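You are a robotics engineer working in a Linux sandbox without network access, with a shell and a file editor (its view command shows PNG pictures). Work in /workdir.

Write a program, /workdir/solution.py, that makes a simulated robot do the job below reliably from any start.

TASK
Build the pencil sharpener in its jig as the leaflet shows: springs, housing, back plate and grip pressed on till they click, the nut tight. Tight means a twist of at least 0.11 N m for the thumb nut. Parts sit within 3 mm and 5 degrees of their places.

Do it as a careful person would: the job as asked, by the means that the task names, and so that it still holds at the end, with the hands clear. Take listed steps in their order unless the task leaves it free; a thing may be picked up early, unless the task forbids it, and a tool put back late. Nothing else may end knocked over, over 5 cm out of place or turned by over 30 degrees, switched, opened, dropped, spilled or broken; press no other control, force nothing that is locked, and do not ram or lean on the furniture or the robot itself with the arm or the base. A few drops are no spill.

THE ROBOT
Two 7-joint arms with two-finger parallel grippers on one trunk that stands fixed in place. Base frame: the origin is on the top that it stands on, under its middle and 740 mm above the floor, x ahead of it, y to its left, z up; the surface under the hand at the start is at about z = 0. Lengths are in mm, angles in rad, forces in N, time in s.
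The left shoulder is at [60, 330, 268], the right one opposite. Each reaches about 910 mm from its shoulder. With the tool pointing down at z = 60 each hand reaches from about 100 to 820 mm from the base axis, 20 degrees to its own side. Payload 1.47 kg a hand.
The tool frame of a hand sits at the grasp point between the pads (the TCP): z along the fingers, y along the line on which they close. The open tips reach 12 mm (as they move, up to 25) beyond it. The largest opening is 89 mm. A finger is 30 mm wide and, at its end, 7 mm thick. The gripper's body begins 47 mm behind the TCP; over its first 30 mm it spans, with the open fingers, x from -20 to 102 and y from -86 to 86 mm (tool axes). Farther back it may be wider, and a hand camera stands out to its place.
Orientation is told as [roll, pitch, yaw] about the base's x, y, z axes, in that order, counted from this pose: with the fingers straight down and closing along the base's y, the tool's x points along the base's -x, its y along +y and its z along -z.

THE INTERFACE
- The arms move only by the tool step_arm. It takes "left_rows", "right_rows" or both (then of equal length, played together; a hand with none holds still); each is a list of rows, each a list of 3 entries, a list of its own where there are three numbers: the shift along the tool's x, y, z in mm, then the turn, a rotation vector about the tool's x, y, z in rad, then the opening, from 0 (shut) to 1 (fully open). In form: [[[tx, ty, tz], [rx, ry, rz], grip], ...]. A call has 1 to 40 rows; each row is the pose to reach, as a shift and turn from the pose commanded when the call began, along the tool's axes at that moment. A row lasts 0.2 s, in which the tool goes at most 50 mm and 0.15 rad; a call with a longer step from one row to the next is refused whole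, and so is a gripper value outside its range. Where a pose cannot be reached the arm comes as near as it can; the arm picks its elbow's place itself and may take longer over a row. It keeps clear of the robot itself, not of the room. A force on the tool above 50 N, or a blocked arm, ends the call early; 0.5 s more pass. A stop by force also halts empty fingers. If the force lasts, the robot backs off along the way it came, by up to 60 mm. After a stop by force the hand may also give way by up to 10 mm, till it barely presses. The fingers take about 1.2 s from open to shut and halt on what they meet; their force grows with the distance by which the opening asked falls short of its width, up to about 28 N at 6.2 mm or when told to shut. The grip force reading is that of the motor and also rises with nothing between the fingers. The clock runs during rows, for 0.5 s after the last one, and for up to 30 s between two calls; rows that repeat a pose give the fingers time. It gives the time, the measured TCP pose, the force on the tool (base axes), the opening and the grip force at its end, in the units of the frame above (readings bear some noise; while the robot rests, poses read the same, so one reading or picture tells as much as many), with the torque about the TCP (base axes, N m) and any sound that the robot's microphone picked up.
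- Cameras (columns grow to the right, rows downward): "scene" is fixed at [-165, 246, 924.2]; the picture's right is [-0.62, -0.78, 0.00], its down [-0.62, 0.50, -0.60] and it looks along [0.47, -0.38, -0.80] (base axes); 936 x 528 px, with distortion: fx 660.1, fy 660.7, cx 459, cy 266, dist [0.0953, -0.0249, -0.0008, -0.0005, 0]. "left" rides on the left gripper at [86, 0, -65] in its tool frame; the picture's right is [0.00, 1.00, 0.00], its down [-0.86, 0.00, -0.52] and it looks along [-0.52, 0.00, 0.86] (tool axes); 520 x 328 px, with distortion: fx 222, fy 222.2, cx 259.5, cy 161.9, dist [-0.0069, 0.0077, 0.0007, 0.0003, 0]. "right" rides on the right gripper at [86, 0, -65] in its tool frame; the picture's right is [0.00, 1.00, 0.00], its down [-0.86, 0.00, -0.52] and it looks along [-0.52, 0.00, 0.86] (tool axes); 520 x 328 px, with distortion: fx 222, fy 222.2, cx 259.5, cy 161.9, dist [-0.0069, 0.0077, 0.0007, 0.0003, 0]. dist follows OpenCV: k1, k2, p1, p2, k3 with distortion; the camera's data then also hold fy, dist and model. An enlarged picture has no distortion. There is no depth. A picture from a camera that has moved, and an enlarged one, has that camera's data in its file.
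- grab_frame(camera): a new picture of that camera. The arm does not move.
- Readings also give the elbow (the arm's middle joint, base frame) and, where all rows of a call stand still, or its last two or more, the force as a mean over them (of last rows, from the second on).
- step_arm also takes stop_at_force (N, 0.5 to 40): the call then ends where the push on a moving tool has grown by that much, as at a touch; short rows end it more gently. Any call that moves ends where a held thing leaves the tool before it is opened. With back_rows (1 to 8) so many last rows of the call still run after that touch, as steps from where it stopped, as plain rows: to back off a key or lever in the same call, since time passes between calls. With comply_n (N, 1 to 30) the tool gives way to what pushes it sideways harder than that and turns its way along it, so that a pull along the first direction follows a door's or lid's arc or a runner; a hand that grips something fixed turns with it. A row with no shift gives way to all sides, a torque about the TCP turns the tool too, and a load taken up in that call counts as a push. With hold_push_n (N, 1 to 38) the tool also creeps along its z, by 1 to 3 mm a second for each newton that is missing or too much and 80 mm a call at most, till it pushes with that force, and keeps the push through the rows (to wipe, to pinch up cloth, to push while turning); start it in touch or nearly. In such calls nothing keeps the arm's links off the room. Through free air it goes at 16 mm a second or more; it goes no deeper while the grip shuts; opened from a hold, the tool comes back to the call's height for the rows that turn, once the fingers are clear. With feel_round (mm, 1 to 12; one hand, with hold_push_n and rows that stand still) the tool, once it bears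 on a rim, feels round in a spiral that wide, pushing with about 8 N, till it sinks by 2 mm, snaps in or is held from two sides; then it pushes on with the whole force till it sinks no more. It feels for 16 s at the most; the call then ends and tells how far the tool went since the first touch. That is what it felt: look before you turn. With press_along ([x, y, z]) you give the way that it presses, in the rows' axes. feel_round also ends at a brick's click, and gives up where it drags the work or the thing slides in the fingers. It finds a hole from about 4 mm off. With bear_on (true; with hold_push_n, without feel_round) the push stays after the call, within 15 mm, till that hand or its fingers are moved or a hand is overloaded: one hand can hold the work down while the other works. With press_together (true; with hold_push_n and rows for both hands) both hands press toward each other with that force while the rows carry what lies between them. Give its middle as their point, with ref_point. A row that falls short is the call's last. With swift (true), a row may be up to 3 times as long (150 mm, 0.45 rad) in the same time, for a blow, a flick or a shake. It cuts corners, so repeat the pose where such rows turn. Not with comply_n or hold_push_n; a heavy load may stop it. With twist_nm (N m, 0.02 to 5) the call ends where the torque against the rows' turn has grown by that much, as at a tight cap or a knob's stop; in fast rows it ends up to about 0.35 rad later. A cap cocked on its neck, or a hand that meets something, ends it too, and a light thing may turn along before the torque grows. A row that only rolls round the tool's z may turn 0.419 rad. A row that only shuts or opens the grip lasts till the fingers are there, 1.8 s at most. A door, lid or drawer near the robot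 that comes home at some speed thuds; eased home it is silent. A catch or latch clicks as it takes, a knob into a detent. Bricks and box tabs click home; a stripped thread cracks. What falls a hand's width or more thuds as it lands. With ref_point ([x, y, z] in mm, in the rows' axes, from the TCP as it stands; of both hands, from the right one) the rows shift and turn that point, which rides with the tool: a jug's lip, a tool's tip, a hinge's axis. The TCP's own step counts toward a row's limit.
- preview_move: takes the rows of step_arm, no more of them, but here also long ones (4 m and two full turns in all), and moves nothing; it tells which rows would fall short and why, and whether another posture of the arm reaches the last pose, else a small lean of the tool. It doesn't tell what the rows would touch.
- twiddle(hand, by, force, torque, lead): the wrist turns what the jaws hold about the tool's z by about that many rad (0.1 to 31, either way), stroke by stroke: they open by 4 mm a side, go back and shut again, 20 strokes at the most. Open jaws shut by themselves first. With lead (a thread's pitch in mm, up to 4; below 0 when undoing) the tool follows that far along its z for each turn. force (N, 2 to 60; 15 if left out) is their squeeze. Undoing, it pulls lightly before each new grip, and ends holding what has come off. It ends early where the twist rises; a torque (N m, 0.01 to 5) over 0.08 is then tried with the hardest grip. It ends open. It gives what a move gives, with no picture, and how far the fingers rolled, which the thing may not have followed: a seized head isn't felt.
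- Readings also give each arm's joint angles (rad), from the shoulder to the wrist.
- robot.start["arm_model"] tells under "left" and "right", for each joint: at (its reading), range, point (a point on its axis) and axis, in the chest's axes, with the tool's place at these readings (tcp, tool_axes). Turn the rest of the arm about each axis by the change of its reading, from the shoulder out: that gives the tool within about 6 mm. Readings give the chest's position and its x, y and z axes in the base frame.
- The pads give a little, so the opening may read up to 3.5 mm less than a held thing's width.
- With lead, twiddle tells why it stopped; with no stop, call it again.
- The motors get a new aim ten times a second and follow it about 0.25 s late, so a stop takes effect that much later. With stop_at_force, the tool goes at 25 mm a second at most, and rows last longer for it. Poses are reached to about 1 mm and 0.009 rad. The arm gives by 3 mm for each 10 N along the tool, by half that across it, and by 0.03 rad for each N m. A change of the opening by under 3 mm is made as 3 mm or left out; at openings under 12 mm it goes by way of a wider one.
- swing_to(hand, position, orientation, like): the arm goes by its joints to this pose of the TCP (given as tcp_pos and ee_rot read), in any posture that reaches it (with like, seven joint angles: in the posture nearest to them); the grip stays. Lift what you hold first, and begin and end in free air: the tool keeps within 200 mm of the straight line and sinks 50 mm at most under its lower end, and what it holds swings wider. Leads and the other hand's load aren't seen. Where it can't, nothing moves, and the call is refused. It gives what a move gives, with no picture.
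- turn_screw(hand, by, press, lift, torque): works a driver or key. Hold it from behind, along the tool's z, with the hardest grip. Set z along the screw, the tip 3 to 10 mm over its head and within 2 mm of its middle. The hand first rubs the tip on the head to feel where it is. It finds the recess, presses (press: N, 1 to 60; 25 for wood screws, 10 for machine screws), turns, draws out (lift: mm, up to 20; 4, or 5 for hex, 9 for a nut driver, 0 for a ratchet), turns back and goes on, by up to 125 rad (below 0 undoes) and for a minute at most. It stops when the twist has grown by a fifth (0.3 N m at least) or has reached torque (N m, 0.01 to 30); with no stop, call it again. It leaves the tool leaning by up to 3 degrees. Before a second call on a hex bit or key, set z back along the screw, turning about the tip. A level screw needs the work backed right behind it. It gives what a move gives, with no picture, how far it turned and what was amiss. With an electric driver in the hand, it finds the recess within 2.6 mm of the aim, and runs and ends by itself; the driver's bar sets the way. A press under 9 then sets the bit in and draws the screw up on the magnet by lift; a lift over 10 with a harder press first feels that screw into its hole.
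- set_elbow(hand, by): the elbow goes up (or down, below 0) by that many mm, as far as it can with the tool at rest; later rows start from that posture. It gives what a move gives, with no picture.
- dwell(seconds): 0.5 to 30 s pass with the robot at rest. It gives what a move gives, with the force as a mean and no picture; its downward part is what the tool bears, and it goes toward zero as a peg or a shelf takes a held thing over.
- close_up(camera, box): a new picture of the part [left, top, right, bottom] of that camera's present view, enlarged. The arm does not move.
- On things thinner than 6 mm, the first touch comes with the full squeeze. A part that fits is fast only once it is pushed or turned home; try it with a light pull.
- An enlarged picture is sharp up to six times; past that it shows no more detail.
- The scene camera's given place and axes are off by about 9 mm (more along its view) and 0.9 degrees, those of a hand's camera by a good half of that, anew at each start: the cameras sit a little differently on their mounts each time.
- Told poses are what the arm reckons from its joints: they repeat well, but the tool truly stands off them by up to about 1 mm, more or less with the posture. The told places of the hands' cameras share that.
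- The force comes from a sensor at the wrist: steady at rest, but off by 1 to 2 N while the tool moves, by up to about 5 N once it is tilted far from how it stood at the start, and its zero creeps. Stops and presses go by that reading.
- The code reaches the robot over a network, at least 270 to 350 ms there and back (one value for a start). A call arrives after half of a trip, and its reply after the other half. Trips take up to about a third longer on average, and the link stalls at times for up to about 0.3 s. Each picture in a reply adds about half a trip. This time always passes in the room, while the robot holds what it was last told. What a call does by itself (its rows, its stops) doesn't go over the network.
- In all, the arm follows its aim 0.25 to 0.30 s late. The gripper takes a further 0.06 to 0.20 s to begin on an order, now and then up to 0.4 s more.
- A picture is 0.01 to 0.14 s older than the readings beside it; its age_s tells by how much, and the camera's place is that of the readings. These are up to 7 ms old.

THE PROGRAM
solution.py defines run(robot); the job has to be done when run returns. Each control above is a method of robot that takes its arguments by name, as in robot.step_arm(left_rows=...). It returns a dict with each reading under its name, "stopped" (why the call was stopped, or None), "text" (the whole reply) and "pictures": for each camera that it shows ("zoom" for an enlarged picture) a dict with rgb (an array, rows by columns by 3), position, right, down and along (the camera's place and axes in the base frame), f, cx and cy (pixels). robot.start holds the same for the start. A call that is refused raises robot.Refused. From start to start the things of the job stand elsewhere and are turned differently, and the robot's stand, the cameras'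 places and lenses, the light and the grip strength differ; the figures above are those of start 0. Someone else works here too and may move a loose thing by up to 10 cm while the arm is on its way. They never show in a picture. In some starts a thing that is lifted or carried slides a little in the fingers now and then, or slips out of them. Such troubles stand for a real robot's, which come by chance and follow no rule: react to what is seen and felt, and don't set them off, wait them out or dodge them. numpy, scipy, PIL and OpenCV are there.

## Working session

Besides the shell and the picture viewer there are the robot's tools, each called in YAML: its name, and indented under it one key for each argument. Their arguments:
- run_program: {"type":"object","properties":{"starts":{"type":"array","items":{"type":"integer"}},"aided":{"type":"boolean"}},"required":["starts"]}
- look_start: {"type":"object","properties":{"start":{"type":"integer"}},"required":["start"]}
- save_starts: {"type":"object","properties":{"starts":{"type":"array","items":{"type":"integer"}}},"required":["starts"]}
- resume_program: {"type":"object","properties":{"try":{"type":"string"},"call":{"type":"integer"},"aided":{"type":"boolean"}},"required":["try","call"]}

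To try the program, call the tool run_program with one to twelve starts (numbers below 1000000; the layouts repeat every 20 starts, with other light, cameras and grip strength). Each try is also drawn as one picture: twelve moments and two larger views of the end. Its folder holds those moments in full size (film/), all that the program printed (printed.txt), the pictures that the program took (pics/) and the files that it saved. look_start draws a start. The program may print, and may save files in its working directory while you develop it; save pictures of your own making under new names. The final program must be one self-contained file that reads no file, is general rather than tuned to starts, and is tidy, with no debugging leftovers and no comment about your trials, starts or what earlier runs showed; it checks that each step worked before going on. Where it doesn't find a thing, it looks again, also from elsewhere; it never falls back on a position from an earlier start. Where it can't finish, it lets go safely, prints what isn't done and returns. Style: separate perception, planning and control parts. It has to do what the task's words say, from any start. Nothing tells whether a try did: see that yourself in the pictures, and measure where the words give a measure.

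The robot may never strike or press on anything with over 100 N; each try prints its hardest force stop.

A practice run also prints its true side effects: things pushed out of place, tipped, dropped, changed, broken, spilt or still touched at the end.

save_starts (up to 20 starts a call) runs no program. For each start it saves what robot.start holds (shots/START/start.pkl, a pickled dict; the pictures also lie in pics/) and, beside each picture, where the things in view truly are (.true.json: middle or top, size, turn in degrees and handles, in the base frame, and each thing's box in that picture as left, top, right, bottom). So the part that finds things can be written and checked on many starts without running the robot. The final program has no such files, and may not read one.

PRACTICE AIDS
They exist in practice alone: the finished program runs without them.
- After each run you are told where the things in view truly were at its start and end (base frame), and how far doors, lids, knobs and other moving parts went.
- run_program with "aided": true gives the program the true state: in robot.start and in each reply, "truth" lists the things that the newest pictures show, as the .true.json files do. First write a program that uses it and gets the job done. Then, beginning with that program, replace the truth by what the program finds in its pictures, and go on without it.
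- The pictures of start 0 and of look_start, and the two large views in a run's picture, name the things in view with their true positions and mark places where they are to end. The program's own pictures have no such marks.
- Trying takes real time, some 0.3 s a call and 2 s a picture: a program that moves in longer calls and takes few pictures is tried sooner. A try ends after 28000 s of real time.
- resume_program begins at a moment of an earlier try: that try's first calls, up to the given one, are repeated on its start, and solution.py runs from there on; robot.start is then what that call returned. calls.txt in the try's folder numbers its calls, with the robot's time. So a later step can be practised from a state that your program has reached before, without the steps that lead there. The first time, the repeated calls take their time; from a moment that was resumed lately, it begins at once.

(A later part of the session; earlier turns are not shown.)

run_program:
  starts: [0,1,2,3,4,5,6,7,8,9]
  aided: true

```text
start 0: the program crashed; ended at 15 s after 6 calls; force stops 0; side effects: none; picture: runs/015_start0/film.png
truly, at the start (base frame, mm): chuck middle [200.0, -7.0, 23.0], turned -58.0 degrees; front plate middle [379.0, 164.0, 29.0], turned -106.0 degrees; bush middle [273.0, -282.0, 7.0], turned -95.0 degrees; spindle middle [336.0, -254.0, 44.0], turned -87.0 degrees; fluted roller middle [338.0, -306.0, 26.0], turned -87.0 degrees; ring gear middle [260.0, -343.0, 4.0], turned -83.0 degrees; clear drawer middle [203.0, 78.0, 27.0], turned -80.0 degrees; collar middle [144.0, -174.0, 4.0], turned -107.0 degrees; crank middle [219.0, -442.0, 12.0], turned -128.0 degrees; feed spring middle [341.0, -351.0, 27.0], turned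 -87.0 degrees; feed spring middle [343.0, -396.0, 27.0], turned -87.0 degrees; housing middle [225.0, 265.0, 26.0], turned -102.0 degrees; back plate middle [314.0, 9.0, 6.0], turned -16.0 degrees; crank grip middle [378.0, -509.0, 13.0], turned -99.0 degrees; leaflet middle [540.0, -252.0, 133.0], turned -76.0 degrees; pegged block middle [339.0, -321.0, 12.0], turned -87.0 degrees
truly, at the end (base frame, mm): chuck middle [200.0, -7.0, 23.0], turned -58.0 degrees; front plate middle [379.0, 164.0, 29.0], turned -106.0 degrees; bush middle [273.0, -282.0, 7.0], turned -95.0 degrees; spindle middle [336.0, -254.0, 44.0], turned -87.0 degrees; fluted roller middle [338.0, -306.0, 26.0], turned -87.0 degrees; ring gear middle [260.0, -343.0, 4.0], turned -83.0 degrees; clear drawer middle [203.0, 78.0, 27.0], turned -80.0 degrees; collar middle [144.0, -174.0, 4.0], turned -107.0 degrees; crank middle [219.0, -442.0, 12.0], turned -128.0 degrees; feed spring middle [341.0, -351.0, 27.0], turned -87.0 degrees; feed spring middle [343.0, -396.0, 27.0], turned -87.0 degrees; housing middle [225.0, 265.0, 26.0], turned -102.0 degrees; back plate middle [314.0, 9.0, 6.0], turned -16.0 degrees; thumb nut middle [127.0, -483.0, 7.0], turned -94.0 degrees; crank grip middle [378.0, -509.0, 13.0], turned -99.0 degrees
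None
None
[ 0.271 -0.295  0.016  1.047  0.005  2.386 -0.01 ] [ 26.2 339.  563.9]
13.7 [-1.052 -0.506 -0.037  2.224 -0.019  1.426  0.021] [ 0.351  0.031 -0.4    0.     0.    -0.002]
Traceback (most recent call last):
  File "solution.py", line 597, in run
    for u0 in (0,160,320): keep(R.picture([u0,v0,u0+200,v0+126]),k)
                                ~~~~~~~~~^^^^^^^^^^^^^^^^^^^^^^^
  File "solution.py", line 551, in picture
    hand = rigid(camera_axes(picture) @ self.told_mount[:3, :3].T, self.read("tcp_pos"))
                                                                   ~~~~~~~~~^^^^^^^^^^^
  File "solution.py", line 501, in read
    return np.array(self.reading[f"{self.side}_{name}"], float)
                    ~~~~~~~~~~~~^^^^^^^^^^^^^^^^^^^^^^^
KeyError: 'right_tcp_pos'

start 1: the program crashed; ended at 14 s after 6 calls; force stops 0; side effects: none; picture: runs/015_start1/film.png
truly, at the start (base frame, mm): chuck middle [134.0, -44.0, 23.0], turned -127.0 degrees; front plate middle [280.0, 174.0, 29.0], turned -70.0 degrees; bush middle [162.0, -162.0, 7.0], turned -114.0 degrees; spindle middle [386.0, -283.0, 44.0], turned -98.0 degrees; fluted roller middle [379.0, -334.0, 26.0], turned -98.0 degrees; ring gear middle [131.0, -224.0, 4.0], turned -78.0 degrees; clear drawer middle [129.0, 44.0, 27.0], turned -103.0 degrees; collar middle [215.0, -284.0, 4.0], turned -74.0 degrees; crank middle [256.0, -438.0, 12.0], turned -128.0 degrees; feed spring middle [373.0, -378.0, 27.0], turned -98.0 degrees; feed spring middle [367.0, -423.0, 27.0], turned -98.0 degrees; housing middle [325.0, 273.0, 26.0], turned -81.0 degrees; back plate middle [305.0, 37.0, 6.0], turned -14.0 degrees; crank grip middle [290.0, -355.0, 13.0], turned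 -85.0 degrees; leaflet middle [586.0, -147.0, 133.0], turned -81.0 degrees; pegged block middle [377.0, -349.0, 12.0], turned -98.0 degrees
truly, at the end (base frame, mm): chuck middle [134.0, -44.0, 23.0], turned -127.0 degrees; front plate middle [280.0, 174.0, 29.0], turned -70.0 degrees; bush middle [162.0, -162.0, 7.0], turned -114.0 degrees; spindle middle [386.0, -283.0, 44.0], turned -98.0 degrees; fluted roller middle [379.0, -334.0, 26.0], turned -98.0 degrees; ring gear middle [131.0, -224.0, 4.0], turned -78.0 degrees; clear drawer middle [129.0, 44.0, 27.0], turned -103.0 degrees; collar middle [215.0, -284.0, 4.0], turned -74.0 degrees; crank middle [256.0, -438.0, 12.0], turned -128.0 degrees; feed spring middle [373.0, -378.0, 27.0], turned -98.0 degrees; feed spring middle [367.0, -423.0, 27.0], turned -98.0 degrees; housing middle [325.0, 273.0, 26.0], turned -81.0 degrees; back plate middle [305.0, 37.0, 6.0], turned -14.0 degrees; thumb nut middle [181.0, -415.0, 7.0], turned -99.0 degrees; crank grip middle [290.0, -355.0, 13.0], turned -85.0 degrees
None
None
[ 2.740e-01 -2.900e-01  1.600e-02  1.040e+00  2.000e-03  2.389e+00
 -1.000e-02] [ 27.9 338.1 564.1]
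13.1 [-1.054 -0.51  -0.035  2.225 -0.016  1.422  0.021] [ 0.438 -0.238  0.1   -0.002  0.003 -0.003]
Traceback (most recent call last):
  File "solution.py", line 597, in run
    for u0 in (0,160,320): keep(R.picture([u0,v0,u0+200,v0+126]),k)
                                ~~~~~~~~~^^^^^^^^^^^^^^^^^^^^^^^
  File "solution.py", line 551, in picture
    hand = rigid(camera_axes(picture) @ self.told_mount[:3, :3].T, self.read("tcp_pos"))
                                                                   ~~~~~~~~~^^^^^^^^^^^
  File "solution.py", line 501, in read
    return np.array(self.reading[f"{self.side}_{name}"], float)
                    ~~~~~~~~~~~~^^^^^^^^^^^^^^^^^^^^^^^
KeyError: 'right_tcp_pos'

start 2: the program crashed; ended at 12 s after 6 calls; force stops 0; side effects: none; picture: runs/015_start2/film.png
truly, at the start (base frame, mm): chuck middle [138.0, -131.0, 23.0], turned -72.0 degrees; front plate middle [144.0, 110.0, 29.0], turned -92.0 degrees; bush middle [138.0, -225.0, 7.0], turned -92.0 degrees; spindle middle [317.0, -342.0, 44.0], turned -83.0 degrees; fluted roller middle [323.0, -393.0, 26.0], turned -83.0 degrees; ring gear middle [216.0, -411.0, 4.0], turned -48.0 degrees; clear drawer middle [125.0, -54.0, 27.0], turned -68.0 degrees; collar middle [231.0, -295.0, 4.0], turned -122.0 degrees; crank middle [134.0, -427.0, 12.0], turned -70.0 degrees; feed spring middle [328.0, -438.0, 27.0], turned -83.0 degrees; feed spring middle [334.0, -482.0, 27.0], turned -83.0 degrees; housing middle [348.0, 213.0, 26.0], turned -78.0 degrees; back plate middle [313.0, -18.0, 6.0], turned 1.0 degrees; thumb nut middle [223.0, -570.0, 7.0], turned -74.0 degrees; crank grip middle [260.0, -486.0, 13.0], turned -81.0 degrees; leaflet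 middle [521.0, -139.0, 133.0], turned -89.0 degrees
truly, at the end (base frame, mm): chuck middle [138.0, -131.0, 23.0], turned -72.0 degrees; front plate middle [144.0, 110.0, 29.0], turned -92.0 degrees; bush middle [138.0, -225.0, 7.0], turned -92.0 degrees; spindle middle [317.0, -342.0, 44.0], turned -83.0 degrees; fluted roller middle [323.0, -393.0, 26.0], turned -83.0 degrees; ring gear middle [216.0, -411.0, 4.0], turned -48.0 degrees; clear drawer middle [125.0, -54.0, 27.0], turned -68.0 degrees; collar middle [231.0, -295.0, 4.0], turned -122.0 degrees; crank middle [134.0, -427.0, 12.0], turned -70.0 degrees; feed spring middle [328.0, -438.0, 27.0], turned -83.0 degrees; feed spring middle [334.0, -482.0, 27.0], turned -83.0 degrees; housing middle [348.0, 213.0, 26.0], turned -78.0 degrees; back plate middle [313.0, -18.0, 6.0], turned 1.0 degrees; thumb nut middle [223.0, -570.0, 7.0], turned -74.0 degrees; crank grip middle [260.0, -486.0, 13.0], turned -81.0 degrees; pegged block middle [325.0, -408.0, 12.0], turned -83.0 degrees
None
None
[ 0.262 -0.293  0.019  1.044  0.012  2.386 -0.01 ] [ 27.1 337.9 564. ]
11.6 [-1.047 -0.506 -0.038  2.224 -0.021  1.426  0.024] [-0.009 -0.235 -0.5    0.004 -0.002 -0.002]
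Traceback (most recent call last):
  File "solution.py", line 597, in run
    for u0 in (0,160,320): keep(R.picture([u0,v0,u0+200,v0+126]),k)
                                ~~~~~~~~~^^^^^^^^^^^^^^^^^^^^^^^
  File "solution.py", line 551, in picture
    hand = rigid(camera_axes(picture) @ self.told_mount[:3, :3].T, self.read("tcp_pos"))
                                                                   ~~~~~~~~~^^^^^^^^^^^
  File "solution.py", line 501, in read
    return np.array(self.reading[f"{self.side}_{name}"], float)
                    ~~~~~~~~~~~~^^^^^^^^^^^^^^^^^^^^^^^
KeyError: 'right_tcp_pos'

start 3: the program crashed; ended at 12 s after 6 calls; force stops 1, the hardest at 57 N; side effects: none; picture: runs/015_start3/film.png
truly, at the start (base frame, mm): chuck middle [252.0, 318.0, 23.0], turned -142.0 degrees; front plate middle [505.0, 284.0, 29.0], turned -137.0 degrees; bush middle [144.0, 262.0, 7.0], turned -142.0 degrees; spindle middle [192.0, -9.0, 44.0], turned -122.0 degrees; fluted roller middle [164.0, -53.0, 26.0], turned -122.0 degrees; ring gear middle [48.0, 163.0, 4.0], turned -94.0 degrees; clear drawer middle [296.0, 243.0, 27.0], turned -98.0 degrees; collar middle [166.0, 62.0, 4.0], turned -124.0 degrees; crank middle [-35.0, 91.0, 12.0], turned -103.0 degrees; feed spring middle [140.0, -91.0, 27.0], turned -122.0 degrees; feed spring middle [116.0, -129.0, 27.0], turned -122.0 degrees; housing middle [520.0, 411.0, 26.0], turned -150.0 degrees; back plate middle [413.0, 197.0, 6.0], turned -11.0 degrees; thumb nut middle [-90.0, -119.0, 7.0], turned -143.0 degrees; crank grip middle [13.0, -145.0, 13.0], turned -169.0 degrees; leaflet middle [535.0, 36.0, 133.0], turned -142.0 degrees
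truly, at the end (base frame, mm): chuck middle [252.0, 318.0, 23.0], turned -142.0 degrees; front plate middle [505.0, 284.0, 29.0], turned -137.0 degrees; bush middle [144.0, 262.0, 7.0], turned -142.0 degrees; spindle middle [192.0, -9.0, 44.0], turned -122.0 degrees; fluted roller middle [164.0, -53.0, 26.0], turned -122.0 degrees; ring gear middle [48.0, 163.0, 4.0], turned -94.0 degrees; clear drawer middle [296.0, 243.0, 27.0], turned -98.0 degrees; collar middle [166.0, 62.0, 4.0], turned -124.0 degrees; crank middle [-35.0, 91.0, 12.0], turned -103.0 degrees; feed spring middle [140.0, -91.0, 27.0], turned -122.0 degrees; feed spring middle [116.0, -129.0, 27.0], turned -122.0 degrees; housing middle [520.0, 411.0, 26.0], turned -150.0 degrees; back plate middle [413.0, 197.0, 6.0], turned -11.0 degrees; thumb nut middle [-90.0, -119.0, 7.0], turned -143.0 degrees; crank grip middle [13.0, -145.0, 13.0], turned -169.0 degrees; leaflet middle [535.0, 36.0, 133.0], turned -142.0 degrees
None
None
[ 0.255 -0.288  0.024  1.04   0.01   2.389 -0.014] [ 28.1 337.  563.9]
11.4 [ 0.241  0.072  0.113  1.471 -0.079  1.6   -1.777] [ 2.52843e+02 -4.83167e+02  6.76000e+01 -1.05000e-01  2.00000e-02
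 -3.05200e+00]
Traceback (most recent call last):
  File "solution.py", line 597, in run
    for u0 in (0,160,320): keep(R.picture([u0,v0,u0+200,v0+126]),k)
                                ~~~~~~~~~^^^^^^^^^^^^^^^^^^^^^^^
  File "solution.py", line 551, in picture
    hand = rigid(camera_axes(picture) @ self.told_mount[:3, :3].T, self.read("tcp_pos"))
                                                                   ~~~~~~~~~^^^^^^^^^^^
  File "solution.py", line 501, in read
    return np.array(self.reading[f"{self.side}_{name}"], float)
                    ~~~~~~~~~~~~^^^^^^^^^^^^^^^^^^^^^^^
KeyError: 'right_tcp_pos'

start 4: the program crashed; ended at 13 s after 6 calls; force stops 0; side effects: none; picture: runs/015_start4/film.png
truly, at the start (base frame, mm): chuck middle [101.0, -163.0, 23.0], turned -92.0 degrees; front plate middle [133.0, 114.0, 29.0], turned -102.0 degrees; spindle middle [404.0, -233.0, 44.0], turned -99.0 degrees; fluted roller middle [396.0, -284.0, 26.0], turned -99.0 degrees; ring gear middle [290.0, -324.0, 4.0], turned -40.0 degrees; clear drawer middle [126.0, -38.0, 27.0], turned -98.0 degrees; collar middle [187.0, -330.0, 4.0], turned -91.0 degrees; crank middle [111.0, -435.0, 12.0], turned -124.0 degrees; feed spring middle [389.0, -328.0, 27.0], turned -99.0 degrees; feed spring middle [382.0, -373.0, 27.0], turned -99.0 degrees; housing middle [319.0, 247.0, 26.0], turned -76.0 degrees; back plate middle [351.0, 14.0, 6.0], turned -24.0 degrees; thumb nut middle [340.0, -441.0, 7.0], turned -126.0 degrees; crank grip middle [181.0, -537.0, 13.0], turned -123.0 degrees; leaflet middle [549.0, -62.0, 133.0], turned -89.0 degrees; pegged block middle [393.0, -299.0, 12.0], turned -99.0 degrees
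truly, at the end (base frame, mm): chuck middle [101.0, -163.0, 23.0], turned -92.0 degrees; front plate middle [133.0, 114.0, 29.0], turned -102.0 degrees; bush middle [175.0, -228.0, 7.0], turned -80.0 degrees; spindle middle [404.0, -233.0, 44.0], turned -99.0 degrees; fluted roller middle [396.0, -284.0, 26.0], turned -99.0 degrees; ring gear middle [290.0, -324.0, 4.0], turned -40.0 degrees; clear drawer middle [126.0, -38.0, 27.0], turned -98.0 degrees; collar middle [187.0, -330.0, 4.0], turned -91.0 degrees; crank middle [111.0, -435.0, 12.0], turned -124.0 degrees; feed spring middle [389.0, -328.0, 27.0], turned -99.0 degrees; feed spring middle [382.0, -373.0, 27.0], turned -99.0 degrees; housing middle [319.0, 247.0, 26.0], turned -76.0 degrees; back plate middle [351.0, 14.0, 6.0], turned -24.0 degrees; thumb nut middle [340.0, -441.0, 7.0], turned -126.0 degrees; crank grip middle [181.0, -537.0, 13.0], turned -123.0 degrees
None
None
[ 0.339 -0.291 -0.021  1.044 -0.009  2.388  0.012] [ 28.1 341.9 564. ]
12.8 [-1.065 -0.503 -0.028  2.218 -0.012  1.429  0.014] [ 0.125 -0.191  0.3   -0.002 -0.004 -0.001]
Traceback (most recent call last):
  File "solution.py", line 597, in run
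    for u0 in (0,160,320): keep(R.picture([u0,v0,u0+200,v0+126]),k)
                                ~~~~~~~~~^^^^^^^^^^^^^^^^^^^^^^^
  File "solution.py", line 551, in picture
    hand = rigid(camera_axes(picture) @ self.told_mount[:3, :3].T, self.read("tcp_pos"))
                                                                   ~~~~~~~~~^^^^^^^^^^^
  File "solution.py", line 501, in read
    return np.array(self.reading[f"{self.side}_{name}"], float)
                    ~~~~~~~~~~~~^^^^^^^^^^^^^^^^^^^^^^^
KeyError: 'right_tcp_pos'

start 5: the program crashed; ended at 13 s after 6 calls; force stops 0; side effects: none; picture: runs/015_start5/film.png
truly, at the start (base frame, mm): chuck middle [170.0, -14.0, 23.0], turned -75.0 degrees; front plate middle [240.0, 166.0, 29.0], turned -81.0 degrees; bush middle [110.0, -104.0, 7.0], turned -67.0 degrees; spindle middle [319.0, -236.0, 44.0], turned -87.0 degrees; fluted roller middle [322.0, -287.0, 26.0], turned -87.0 degrees; ring gear middle [139.0, -233.0, 4.0], turned -63.0 degrees; clear drawer middle [130.0, 78.0, 27.0], turned -120.0 degrees; collar middle [219.0, -269.0, 4.0], turned -74.0 degrees; crank middle [184.0, -456.0, 12.0], turned -79.0 degrees; feed spring middle [324.0, -332.0, 27.0], turned -87.0 degrees; feed spring middle [326.0, -377.0, 27.0], turned -87.0 degrees; housing middle [295.0, 292.0, 26.0], turned -114.0 degrees; back plate middle [308.0, 32.0, 6.0], turned 14.0 degrees; thumb nut middle [129.0, -393.0, 7.0], turned -93.0 degrees; leaflet middle [521.0, -139.0, 133.0], turned -100.0 degrees; pegged block middle [322.0, -302.0, 12.0], turned -87.0 degrees
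truly, at the end (base frame, mm): chuck middle [170.0, -14.0, 23.0], turned -75.0 degrees; front plate middle [240.0, 166.0, 29.0], turned -81.0 degrees; bush middle [110.0, -104.0, 7.0], turned -67.0 degrees; spindle middle [319.0, -236.0, 44.0], turned -87.0 degrees; fluted roller middle [322.0, -287.0, 26.0], turned -87.0 degrees; ring gear middle [139.0, -233.0, 4.0], turned -63.0 degrees; clear drawer middle [130.0, 78.0, 27.0], turned -120.0 degrees; collar middle [219.0, -269.0, 4.0], turned -74.0 degrees; crank middle [184.0, -456.0, 12.0], turned -79.0 degrees; feed spring middle [324.0, -332.0, 27.0], turned -87.0 degrees; feed spring middle [326.0, -377.0, 27.0], turned -87.0 degrees; housing middle [295.0, 292.0, 26.0], turned -114.0 degrees; back plate middle [308.0, 32.0, 6.0], turned 14.0 degrees; thumb nut middle [129.0, -393.0, 7.0], turned -93.0 degrees; crank grip middle [240.0, -520.0, 13.0], turned -117.0 degrees
None
None
[ 0.23  -0.293  0.038  1.045  0.016  2.386 -0.024] [ 25.8 336.  563.9]
12.8 [-1.07  -0.504 -0.024  2.222 -0.01   1.428  0.016] [ 0.485  0.075 -0.2   -0.002 -0.001 -0.003]
Traceback (most recent call last):
  File "solution.py", line 597, in run
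    for u0 in (0,160,320): keep(R.picture([u0,v0,u0+200,v0+126]),k)
                                ~~~~~~~~~^^^^^^^^^^^^^^^^^^^^^^^
  File "solution.py", line 551, in picture
    hand = rigid(camera_axes(picture) @ self.told_mount[:3, :3].T, self.read("tcp_pos"))
                                                                   ~~~~~~~~~^^^^^^^^^^^
  File "solution.py", line 501, in read
    return np.array(self.reading[f"{self.side}_{name}"], float)
                    ~~~~~~~~~~~~^^^^^^^^^^^^^^^^^^^^^^^
KeyError: 'right_tcp_pos'

start 6: the program crashed; ended at 12 s after 6 calls; force stops 0; side effects: none; picture: runs/015_start6/film.png
truly, at the start (base frame, mm): chuck middle [113.0, -67.0, 23.0], turned -101.0 degrees; front plate middle [203.0, 130.0, 29.0], turned -94.0 degrees; bush middle [122.0, -236.0, 7.0], turned -108.0 degrees; spindle middle [288.0, -339.0, 44.0], turned -80.0 degrees; fluted roller middle [297.0, -390.0, 26.0], turned -80.0 degrees; ring gear middle [161.0, -436.0, 4.0], turned -80.0 degrees; clear drawer middle [114.0, 17.0, 27.0], turned -106.0 degrees; collar middle [214.0, -322.0, 4.0], turned -88.0 degrees; crank middle [72.0, -426.0, 12.0], turned -117.0 degrees; feed spring middle [305.0, -434.0, 27.0], turned -80.0 degrees; feed spring middle [313.0, -479.0, 27.0], turned -80.0 degrees; housing middle [233.0, 226.0, 26.0], turned -70.0 degrees; back plate middle [278.0, 4.0, 6.0], turned -16.0 degrees; thumb nut middle [326.0, -542.0, 7.0], turned -56.0 degrees; crank grip middle [381.0, -509.0, 13.0], turned -101.0 degrees; leaflet middle [499.0, -226.0, 133.0], turned -77.0 degrees
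truly, at the end (base frame, mm): chuck middle [113.0, -67.0, 23.0], turned -101.0 degrees; front plate middle [203.0, 130.0, 29.0], turned -94.0 degrees; bush middle [122.0, -236.0, 7.0], turned -108.0 degrees; spindle middle [288.0, -339.0, 44.0], turned -80.0 degrees; fluted roller middle [297.0, -390.0, 26.0], turned -80.0 degrees; ring gear middle [161.0, -436.0, 4.0], turned -80.0 degrees; clear drawer middle [114.0, 17.0, 27.0], turned -106.0 degrees; collar middle [214.0, -322.0, 4.0], turned -88.0 degrees; crank middle [72.0, -426.0, 12.0], turned -117.0 degrees; feed spring middle [305.0, -434.0, 27.0], turned -80.0 degrees; feed spring middle [313.0, -479.0, 27.0], turned -80.0 degrees; housing middle [233.0, 226.0, 26.0], turned -70.0 degrees; back plate middle [278.0, 4.0, 6.0], turned -16.0 degrees; thumb nut middle [326.0, -542.0, 7.0], turned -56.0 degrees; crank grip middle [381.0, -509.0, 13.0], turned -101.0 degrees; pegged block middle [300.0, -405.0, 12.0], turned -80.0 degrees
None
None
[ 0.288 -0.293  0.007  1.045  0.003  2.386 -0.005] [ 26.9 338.9 564. ]
11.3 [-1.068 -0.504 -0.024  2.222 -0.012  1.428  0.012] [ 0.26  -0.147  0.     0.    -0.002  0.   ]
Traceback (most recent call last):
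  File "solution.py", line 597, in run
    for u0 in (0,160,320): keep(R.picture([u0,v0,u0+200,v0+126]),k)
                                ~~~~~~~~~^^^^^^^^^^^^^^^^^^^^^^^
  File "solution.py", line 551, in picture
    hand = rigid(camera_axes(picture) @ self.told_mount[:3, :3].T, self.read("tcp_pos"))
                                                                   ~~~~~~~~~^^^^^^^^^^^
  File "solution.py", line 501, in read
    return np.array(self.reading[f"{self.side}_{name}"], float)
                    ~~~~~~~~~~~~^^^^^^^^^^^^^^^^^^^^^^^
KeyError: 'right_tcp_pos'

start 7: the program crashed; ended at 14 s after 6 calls; force stops 0; side effects: none; picture: runs/015_start7/film.png
truly, at the start (base frame, mm): chuck middle [137.0, 16.0, 23.0], turned -72.0 degrees; front plate middle [135.0, 215.0, 29.0], turned -78.0 degrees; bush middle [284.0, -141.0, 7.0], turned -81.0 degrees; spindle middle [403.0, -212.0, 44.0], turned -113.0 degrees; fluted roller middle [383.0, -260.0, 26.0], turned -113.0 degrees; ring gear middle [71.0, -223.0, 4.0], turned -74.0 degrees; clear drawer middle [67.0, 123.0, 27.0], turned -119.0 degrees; collar middle [222.0, -189.0, 4.0], turned -129.0 degrees; crank middle [250.0, -253.0, 12.0], turned -117.0 degrees; feed spring middle [366.0, -301.0, 27.0], turned -113.0 degrees; feed spring middle [348.0, -343.0, 27.0], turned -113.0 degrees; housing middle [331.0, 302.0, 26.0], turned -78.0 degrees; back plate middle [293.0, 131.0, 6.0], turned 1.0 degrees; crank grip middle [139.0, -388.0, 13.0], turned -95.0 degrees; pegged block middle [377.0, -273.0, 12.0], turned -113.0 degrees; leaflet middle [558.0, 30.0, 133.0], turned -90.0 degrees
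truly, at the end (base frame, mm): chuck middle [137.0, 16.0, 23.0], turned -72.0 degrees; front plate middle [135.0, 215.0, 29.0], turned -78.0 degrees; bush middle [284.0, -141.0, 7.0], turned -81.0 degrees; spindle middle [403.0, -212.0, 44.0], turned -113.0 degrees; fluted roller middle [383.0, -260.0, 26.0], turned -113.0 degrees; ring gear middle [71.0, -223.0, 4.0], turned -74.0 degrees; clear drawer middle [67.0, 123.0, 27.0], turned -119.0 degrees; collar middle [222.0, -189.0, 4.0], turned -129.0 degrees; crank middle [250.0, -253.0, 12.0], turned -117.0 degrees; feed spring middle [366.0, -301.0, 27.0], turned -113.0 degrees; feed spring middle [348.0, -343.0, 27.0], turned -113.0 degrees; housing middle [331.0, 302.0, 26.0], turned -78.0 degrees; back plate middle [293.0, 131.0, 6.0], turned 1.0 degrees; crank grip middle [139.0, -388.0, 13.0], turned -95.0 degrees
None
None
[ 2.720e-01 -2.900e-01  1.900e-02  1.042e+00  2.000e-03  2.388e+00
 -1.200e-02] [ 27.1 338.  563.8]
13.0 [-1.072 -0.508 -0.021  2.224 -0.01   1.424  0.01 ] [ 0.216 -0.013 -0.3    0.     0.     0.002]
Traceback (most recent call last):
  File "solution.py", line 597, in run
    for u0 in (0,160,320): keep(R.picture([u0,v0,u0+200,v0+126]),k)
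                                ~~~~~~~~~^^^^^^^^^^^^^^^^^^^^^^^
  File "solution.py", line 551, in picture
    hand = rigid(camera_axes(picture) @ self.told_mount[:3, :3].T, self.read("tcp_pos"))
                                                                   ~~~~~~~~~^^^^^^^^^^^
  File "solution.py", line 501, in read
    return np.array(self.reading[f"{self.side}_{name}"], float)
                    ~~~~~~~~~~~~^^^^^^^^^^^^^^^^^^^^^^^
KeyError: 'right_tcp_pos'

start 8: the program crashed; ended at 13 s after 6 calls; force stops 0; side effects: none; picture: runs/015_start8/film.png
truly, at the start (base frame, mm): chuck middle [169.0, -10.0, 23.0], turned -91.0 degrees; front plate middle [211.0, 184.0, 29.0], turned -73.0 degrees; bush middle [147.0, -149.0, 7.0], turned -54.0 degrees; spindle middle [312.0, -240.0, 44.0], turned -79.0 degrees; fluted roller middle [321.0, -291.0, 26.0], turned -79.0 degrees; ring gear middle [137.0, -243.0, 4.0], turned -51.0 degrees; clear drawer middle [173.0, 70.0, 27.0], turned -118.0 degrees; collar middle [253.0, -303.0, 4.0], turned -107.0 degrees; feed spring middle [330.0, -335.0, 27.0], turned -79.0 degrees; feed spring middle [338.0, -379.0, 27.0], turned -79.0 degrees; housing middle [278.0, 280.0, 26.0], turned -88.0 degrees; back plate middle [310.0, 41.0, 6.0], turned -3.0 degrees; crank grip middle [327.0, -499.0, 13.0], turned -56.0 degrees; leaflet middle [524.0, -123.0, 133.0], turned -84.0 degrees; pegged block middle [324.0, -305.0, 12.0], turned -79.0 degrees
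truly, at the end (base frame, mm): chuck middle [169.0, -10.0, 23.0], turned -91.0 degrees; front plate middle [211.0, 184.0, 29.0], turned -73.0 degrees; bush middle [147.0, -149.0, 7.0], turned -54.0 degrees; spindle middle [312.0, -240.0, 44.0], turned -79.0 degrees; fluted roller middle [321.0, -291.0, 26.0], turned -79.0 degrees; ring gear middle [137.0, -243.0, 4.0], turned -51.0 degrees; clear drawer middle [173.0, 70.0, 27.0], turned -118.0 degrees; collar middle [253.0, -303.0, 4.0], turned -107.0 degrees; crank middle [240.0, -436.0, 12.0], turned -98.0 degrees; feed spring middle [330.0, -335.0, 27.0], turned -79.0 degrees; feed spring middle [338.0, -379.0, 27.0], turned -79.0 degrees; housing middle [278.0, 280.0, 26.0], turned -88.0 degrees; back plate middle [310.0, 41.0, 6.0], turned -3.0 degrees; thumb nut middle [125.0, -406.0, 7.0], turned -81.0 degrees; crank grip middle [327.0, -499.0, 13.0], turned -56.0 degrees
None
None
[ 2.830e-01 -2.910e-01  1.000e-02  1.044e+00  2.000e-03  2.389e+00
 -7.000e-03] [ 26.9 338.8 564. ]
12.5 [-1.07  -0.506 -0.023  2.222 -0.009  1.426  0.014] [ 0.26  -0.147 -0.3   -0.002 -0.001 -0.003]
Traceback (most recent call last):
  File "solution.py", line 597, in run
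    for u0 in (0,160,320): keep(R.picture([u0,v0,u0+200,v0+126]),k)
                                ~~~~~~~~~^^^^^^^^^^^^^^^^^^^^^^^
  File "solution.py", line 551, in picture
    hand = rigid(camera_axes(picture) @ self.told_mount[:3, :3].T, self.read("tcp_pos"))
                                                                   ~~~~~~~~~^^^^^^^^^^^
  File "solution.py", line 501, in read
    return np.array(self.reading[f"{self.side}_{name}"], float)
                    ~~~~~~~~~~~~^^^^^^^^^^^^^^^^^^^^^^^
KeyError: 'right_tcp_pos'

start 9: the program crashed; ended at 12 s after 6 calls; force stops 0; side effects: none; picture: runs/015_start9/film.png
truly, at the start (base frame, mm): chuck middle [125.0, -40.0, 23.0], turned -82.0 degrees; front plate middle [188.0, 111.0, 29.0], turned -98.0 degrees; bush middle [124.0, -271.0, 7.0], turned -87.0 degrees; spindle middle [308.0, -315.0, 44.0], turned -81.0 degrees; fluted roller middle [316.0, -365.0, 26.0], turned -81.0 degrees; ring gear middle [167.0, -411.0, 4.0], turned -40.0 degrees; clear drawer middle [177.0, 31.0, 27.0], turned -91.0 degrees; collar middle [193.0, -294.0, 4.0], turned -94.0 degrees; crank middle [211.0, -529.0, 12.0], turned -89.0 degrees; feed spring middle [323.0, -410.0, 27.0], turned -81.0 degrees; feed spring middle [329.0, -454.0, 27.0], turned -81.0 degrees; housing middle [163.0, 212.0, 26.0], turned -104.0 degrees; back plate middle [283.0, -21.0, 6.0], turned -21.0 degrees; thumb nut middle [337.0, -526.0, 7.0], turned -91.0 degrees; crank grip middle [153.0, -578.0, 13.0], turned -79.0 degrees; leaflet middle [516.0, -199.0, 133.0], turned -81.0 degrees
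truly, at the end (base frame, mm): chuck middle [125.0, -40.0, 23.0], turned -82.0 degrees; front plate middle [188.0, 111.0, 29.0], turned -98.0 degrees; bush middle [124.0, -271.0, 7.0], turned -87.0 degrees; spindle middle [308.0, -315.0, 44.0], turned -81.0 degrees; fluted roller middle [316.0, -365.0, 26.0], turned -81.0 degrees; ring gear middle [167.0, -411.0, 4.0], turned -40.0 degrees; clear drawer middle [177.0, 31.0, 27.0], turned -91.0 degrees; collar middle [193.0, -294.0, 4.0], turned -94.0 degrees; crank middle [211.0, -529.0, 12.0], turned -89.0 degrees; feed spring middle [323.0, -410.0, 27.0], turned -81.0 degrees; feed spring middle [329.0, -454.0, 27.0], turned -81.0 degrees; housing middle [163.0, 212.0, 26.0], turned -104.0 degrees; back plate middle [283.0, -21.0, 6.0], turned -21.0 degrees; thumb nut middle [337.0, -526.0, 7.0], turned -91.0 degrees; crank grip middle [153.0, -578.0, 13.0], turned -79.0 degrees; pegged block middle [318.0, -380.0, 12.0], turned -81.0 degrees
None
None
[ 3.040e-01 -2.930e-01  0.000e+00  1.047e+00 -3.000e-03  2.384e+00
 -2.000e-03] [ 27.1 340.  564. ]
11.3 [-1.066 -0.506 -0.028  2.222 -0.01   1.428  0.01 ] [ 0.262  0.076  0.    -0.004 -0.002  0.   ]
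Traceback (most recent call last):
  File "solution.py", line 597, in run
    for u0 in (0,160,320): keep(R.picture([u0,v0,u0+200,v0+126]),k)
                                ~~~~~~~~~^^^^^^^^^^^^^^^^^^^^^^^
  File "solution.py", line 551, in picture
    hand = rigid(camera_axes(picture) @ self.told_mount[:3, :3].T, self.read("tcp_pos"))
                                                                   ~~~~~~~~~^^^^^^^^^^^
  File "solution.py", line 501, in read
    return np.array(self.reading[f"{self.side}_{name}"], float)
                    ~~~~~~~~~~~~^^^^^^^^^^^^^^^^^^^^^^^
KeyError: 'right_tcp_pos'
```

```bash
cd /workdir; ls runs; cat runs/*_start3/printed.txt
```

```text
002_start0
003_start8
004_start0
005_start10
006_start8
007_start8
008_start8
009_start8
010_start8
011_start8
012_start10
013_start8
014_start8
015_start0
015_start1
015_start2
015_start3
015_start4
015_start5
015_start6
015_start7
015_start8
015_start9
None
None
[ 0.255 -0.288  0.024  1.04   0.01   2.389 -0.014] [ 28.1 337.  563.9]
11.4 [ 0.241  0.072  0.113  1.471 -0.079  1.6   -1.777] [ 2.52843e+02 -4.83167e+02  6.76000e+01 -1.05000e-01  2.00000e-02
 -3.05200e+00]
Traceback (most recent call last):
  File "solution.py", line 597, in run
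    for u0 in (0,160,320): keep(R.picture([u0,v0,u0+200,v0+126]),k)
                                ~~~~~~~~~^^^^^^^^^^^^^^^^^^^^^^^
  File "solution.py", line 551, in picture
    hand = rigid(camera_axes(picture) @ self.told_mount[:3, :3].T, self.read("tcp_pos"))
                                                                   ~~~~~~~~~^^^^^^^^^^^
  File "solution.py", line 501, in read
    return np.array(self.reading[f"{self.side}_{name}"], float)
                    ~~~~~~~~~~~~^^^^^^^^^^^^^^^^^^^^^^^
KeyError: 'right_tcp_pos'
```

```bash
cd /workdir; ls; wc -l src/* dev/*; cat dev/build.sh
```

```text
dev
pics
runs
shots
solution.py
src
start0
   79 src/00_head.py
  176 src/10_shape.py
  129 src/20_view.py
   63 src/30_fit.py
   26 src/40_plan.py
  104 src/50_control.py
    1 dev/X8r.npy
   51 dev/ba.py
    3 dev/build.sh
   22 dev/d_survey.py
   18 dev/lay.py
   86 dev/models_par.py
   14 dev/mont.py
   24 dev/ortho.py
   13 dev/prof.py
    5 dev/t1.py
   14 dev/t2.py
   13 dev/t3.py
   15 dev/t4.py
   34 dev/x0.py
  159 dev/x1.py
 1049 total
#!/bin/bash
# usage: build.sh [extra dev files appended]
cd /workdir; cat src/[0-9]*.py "$@" > solution.py
```

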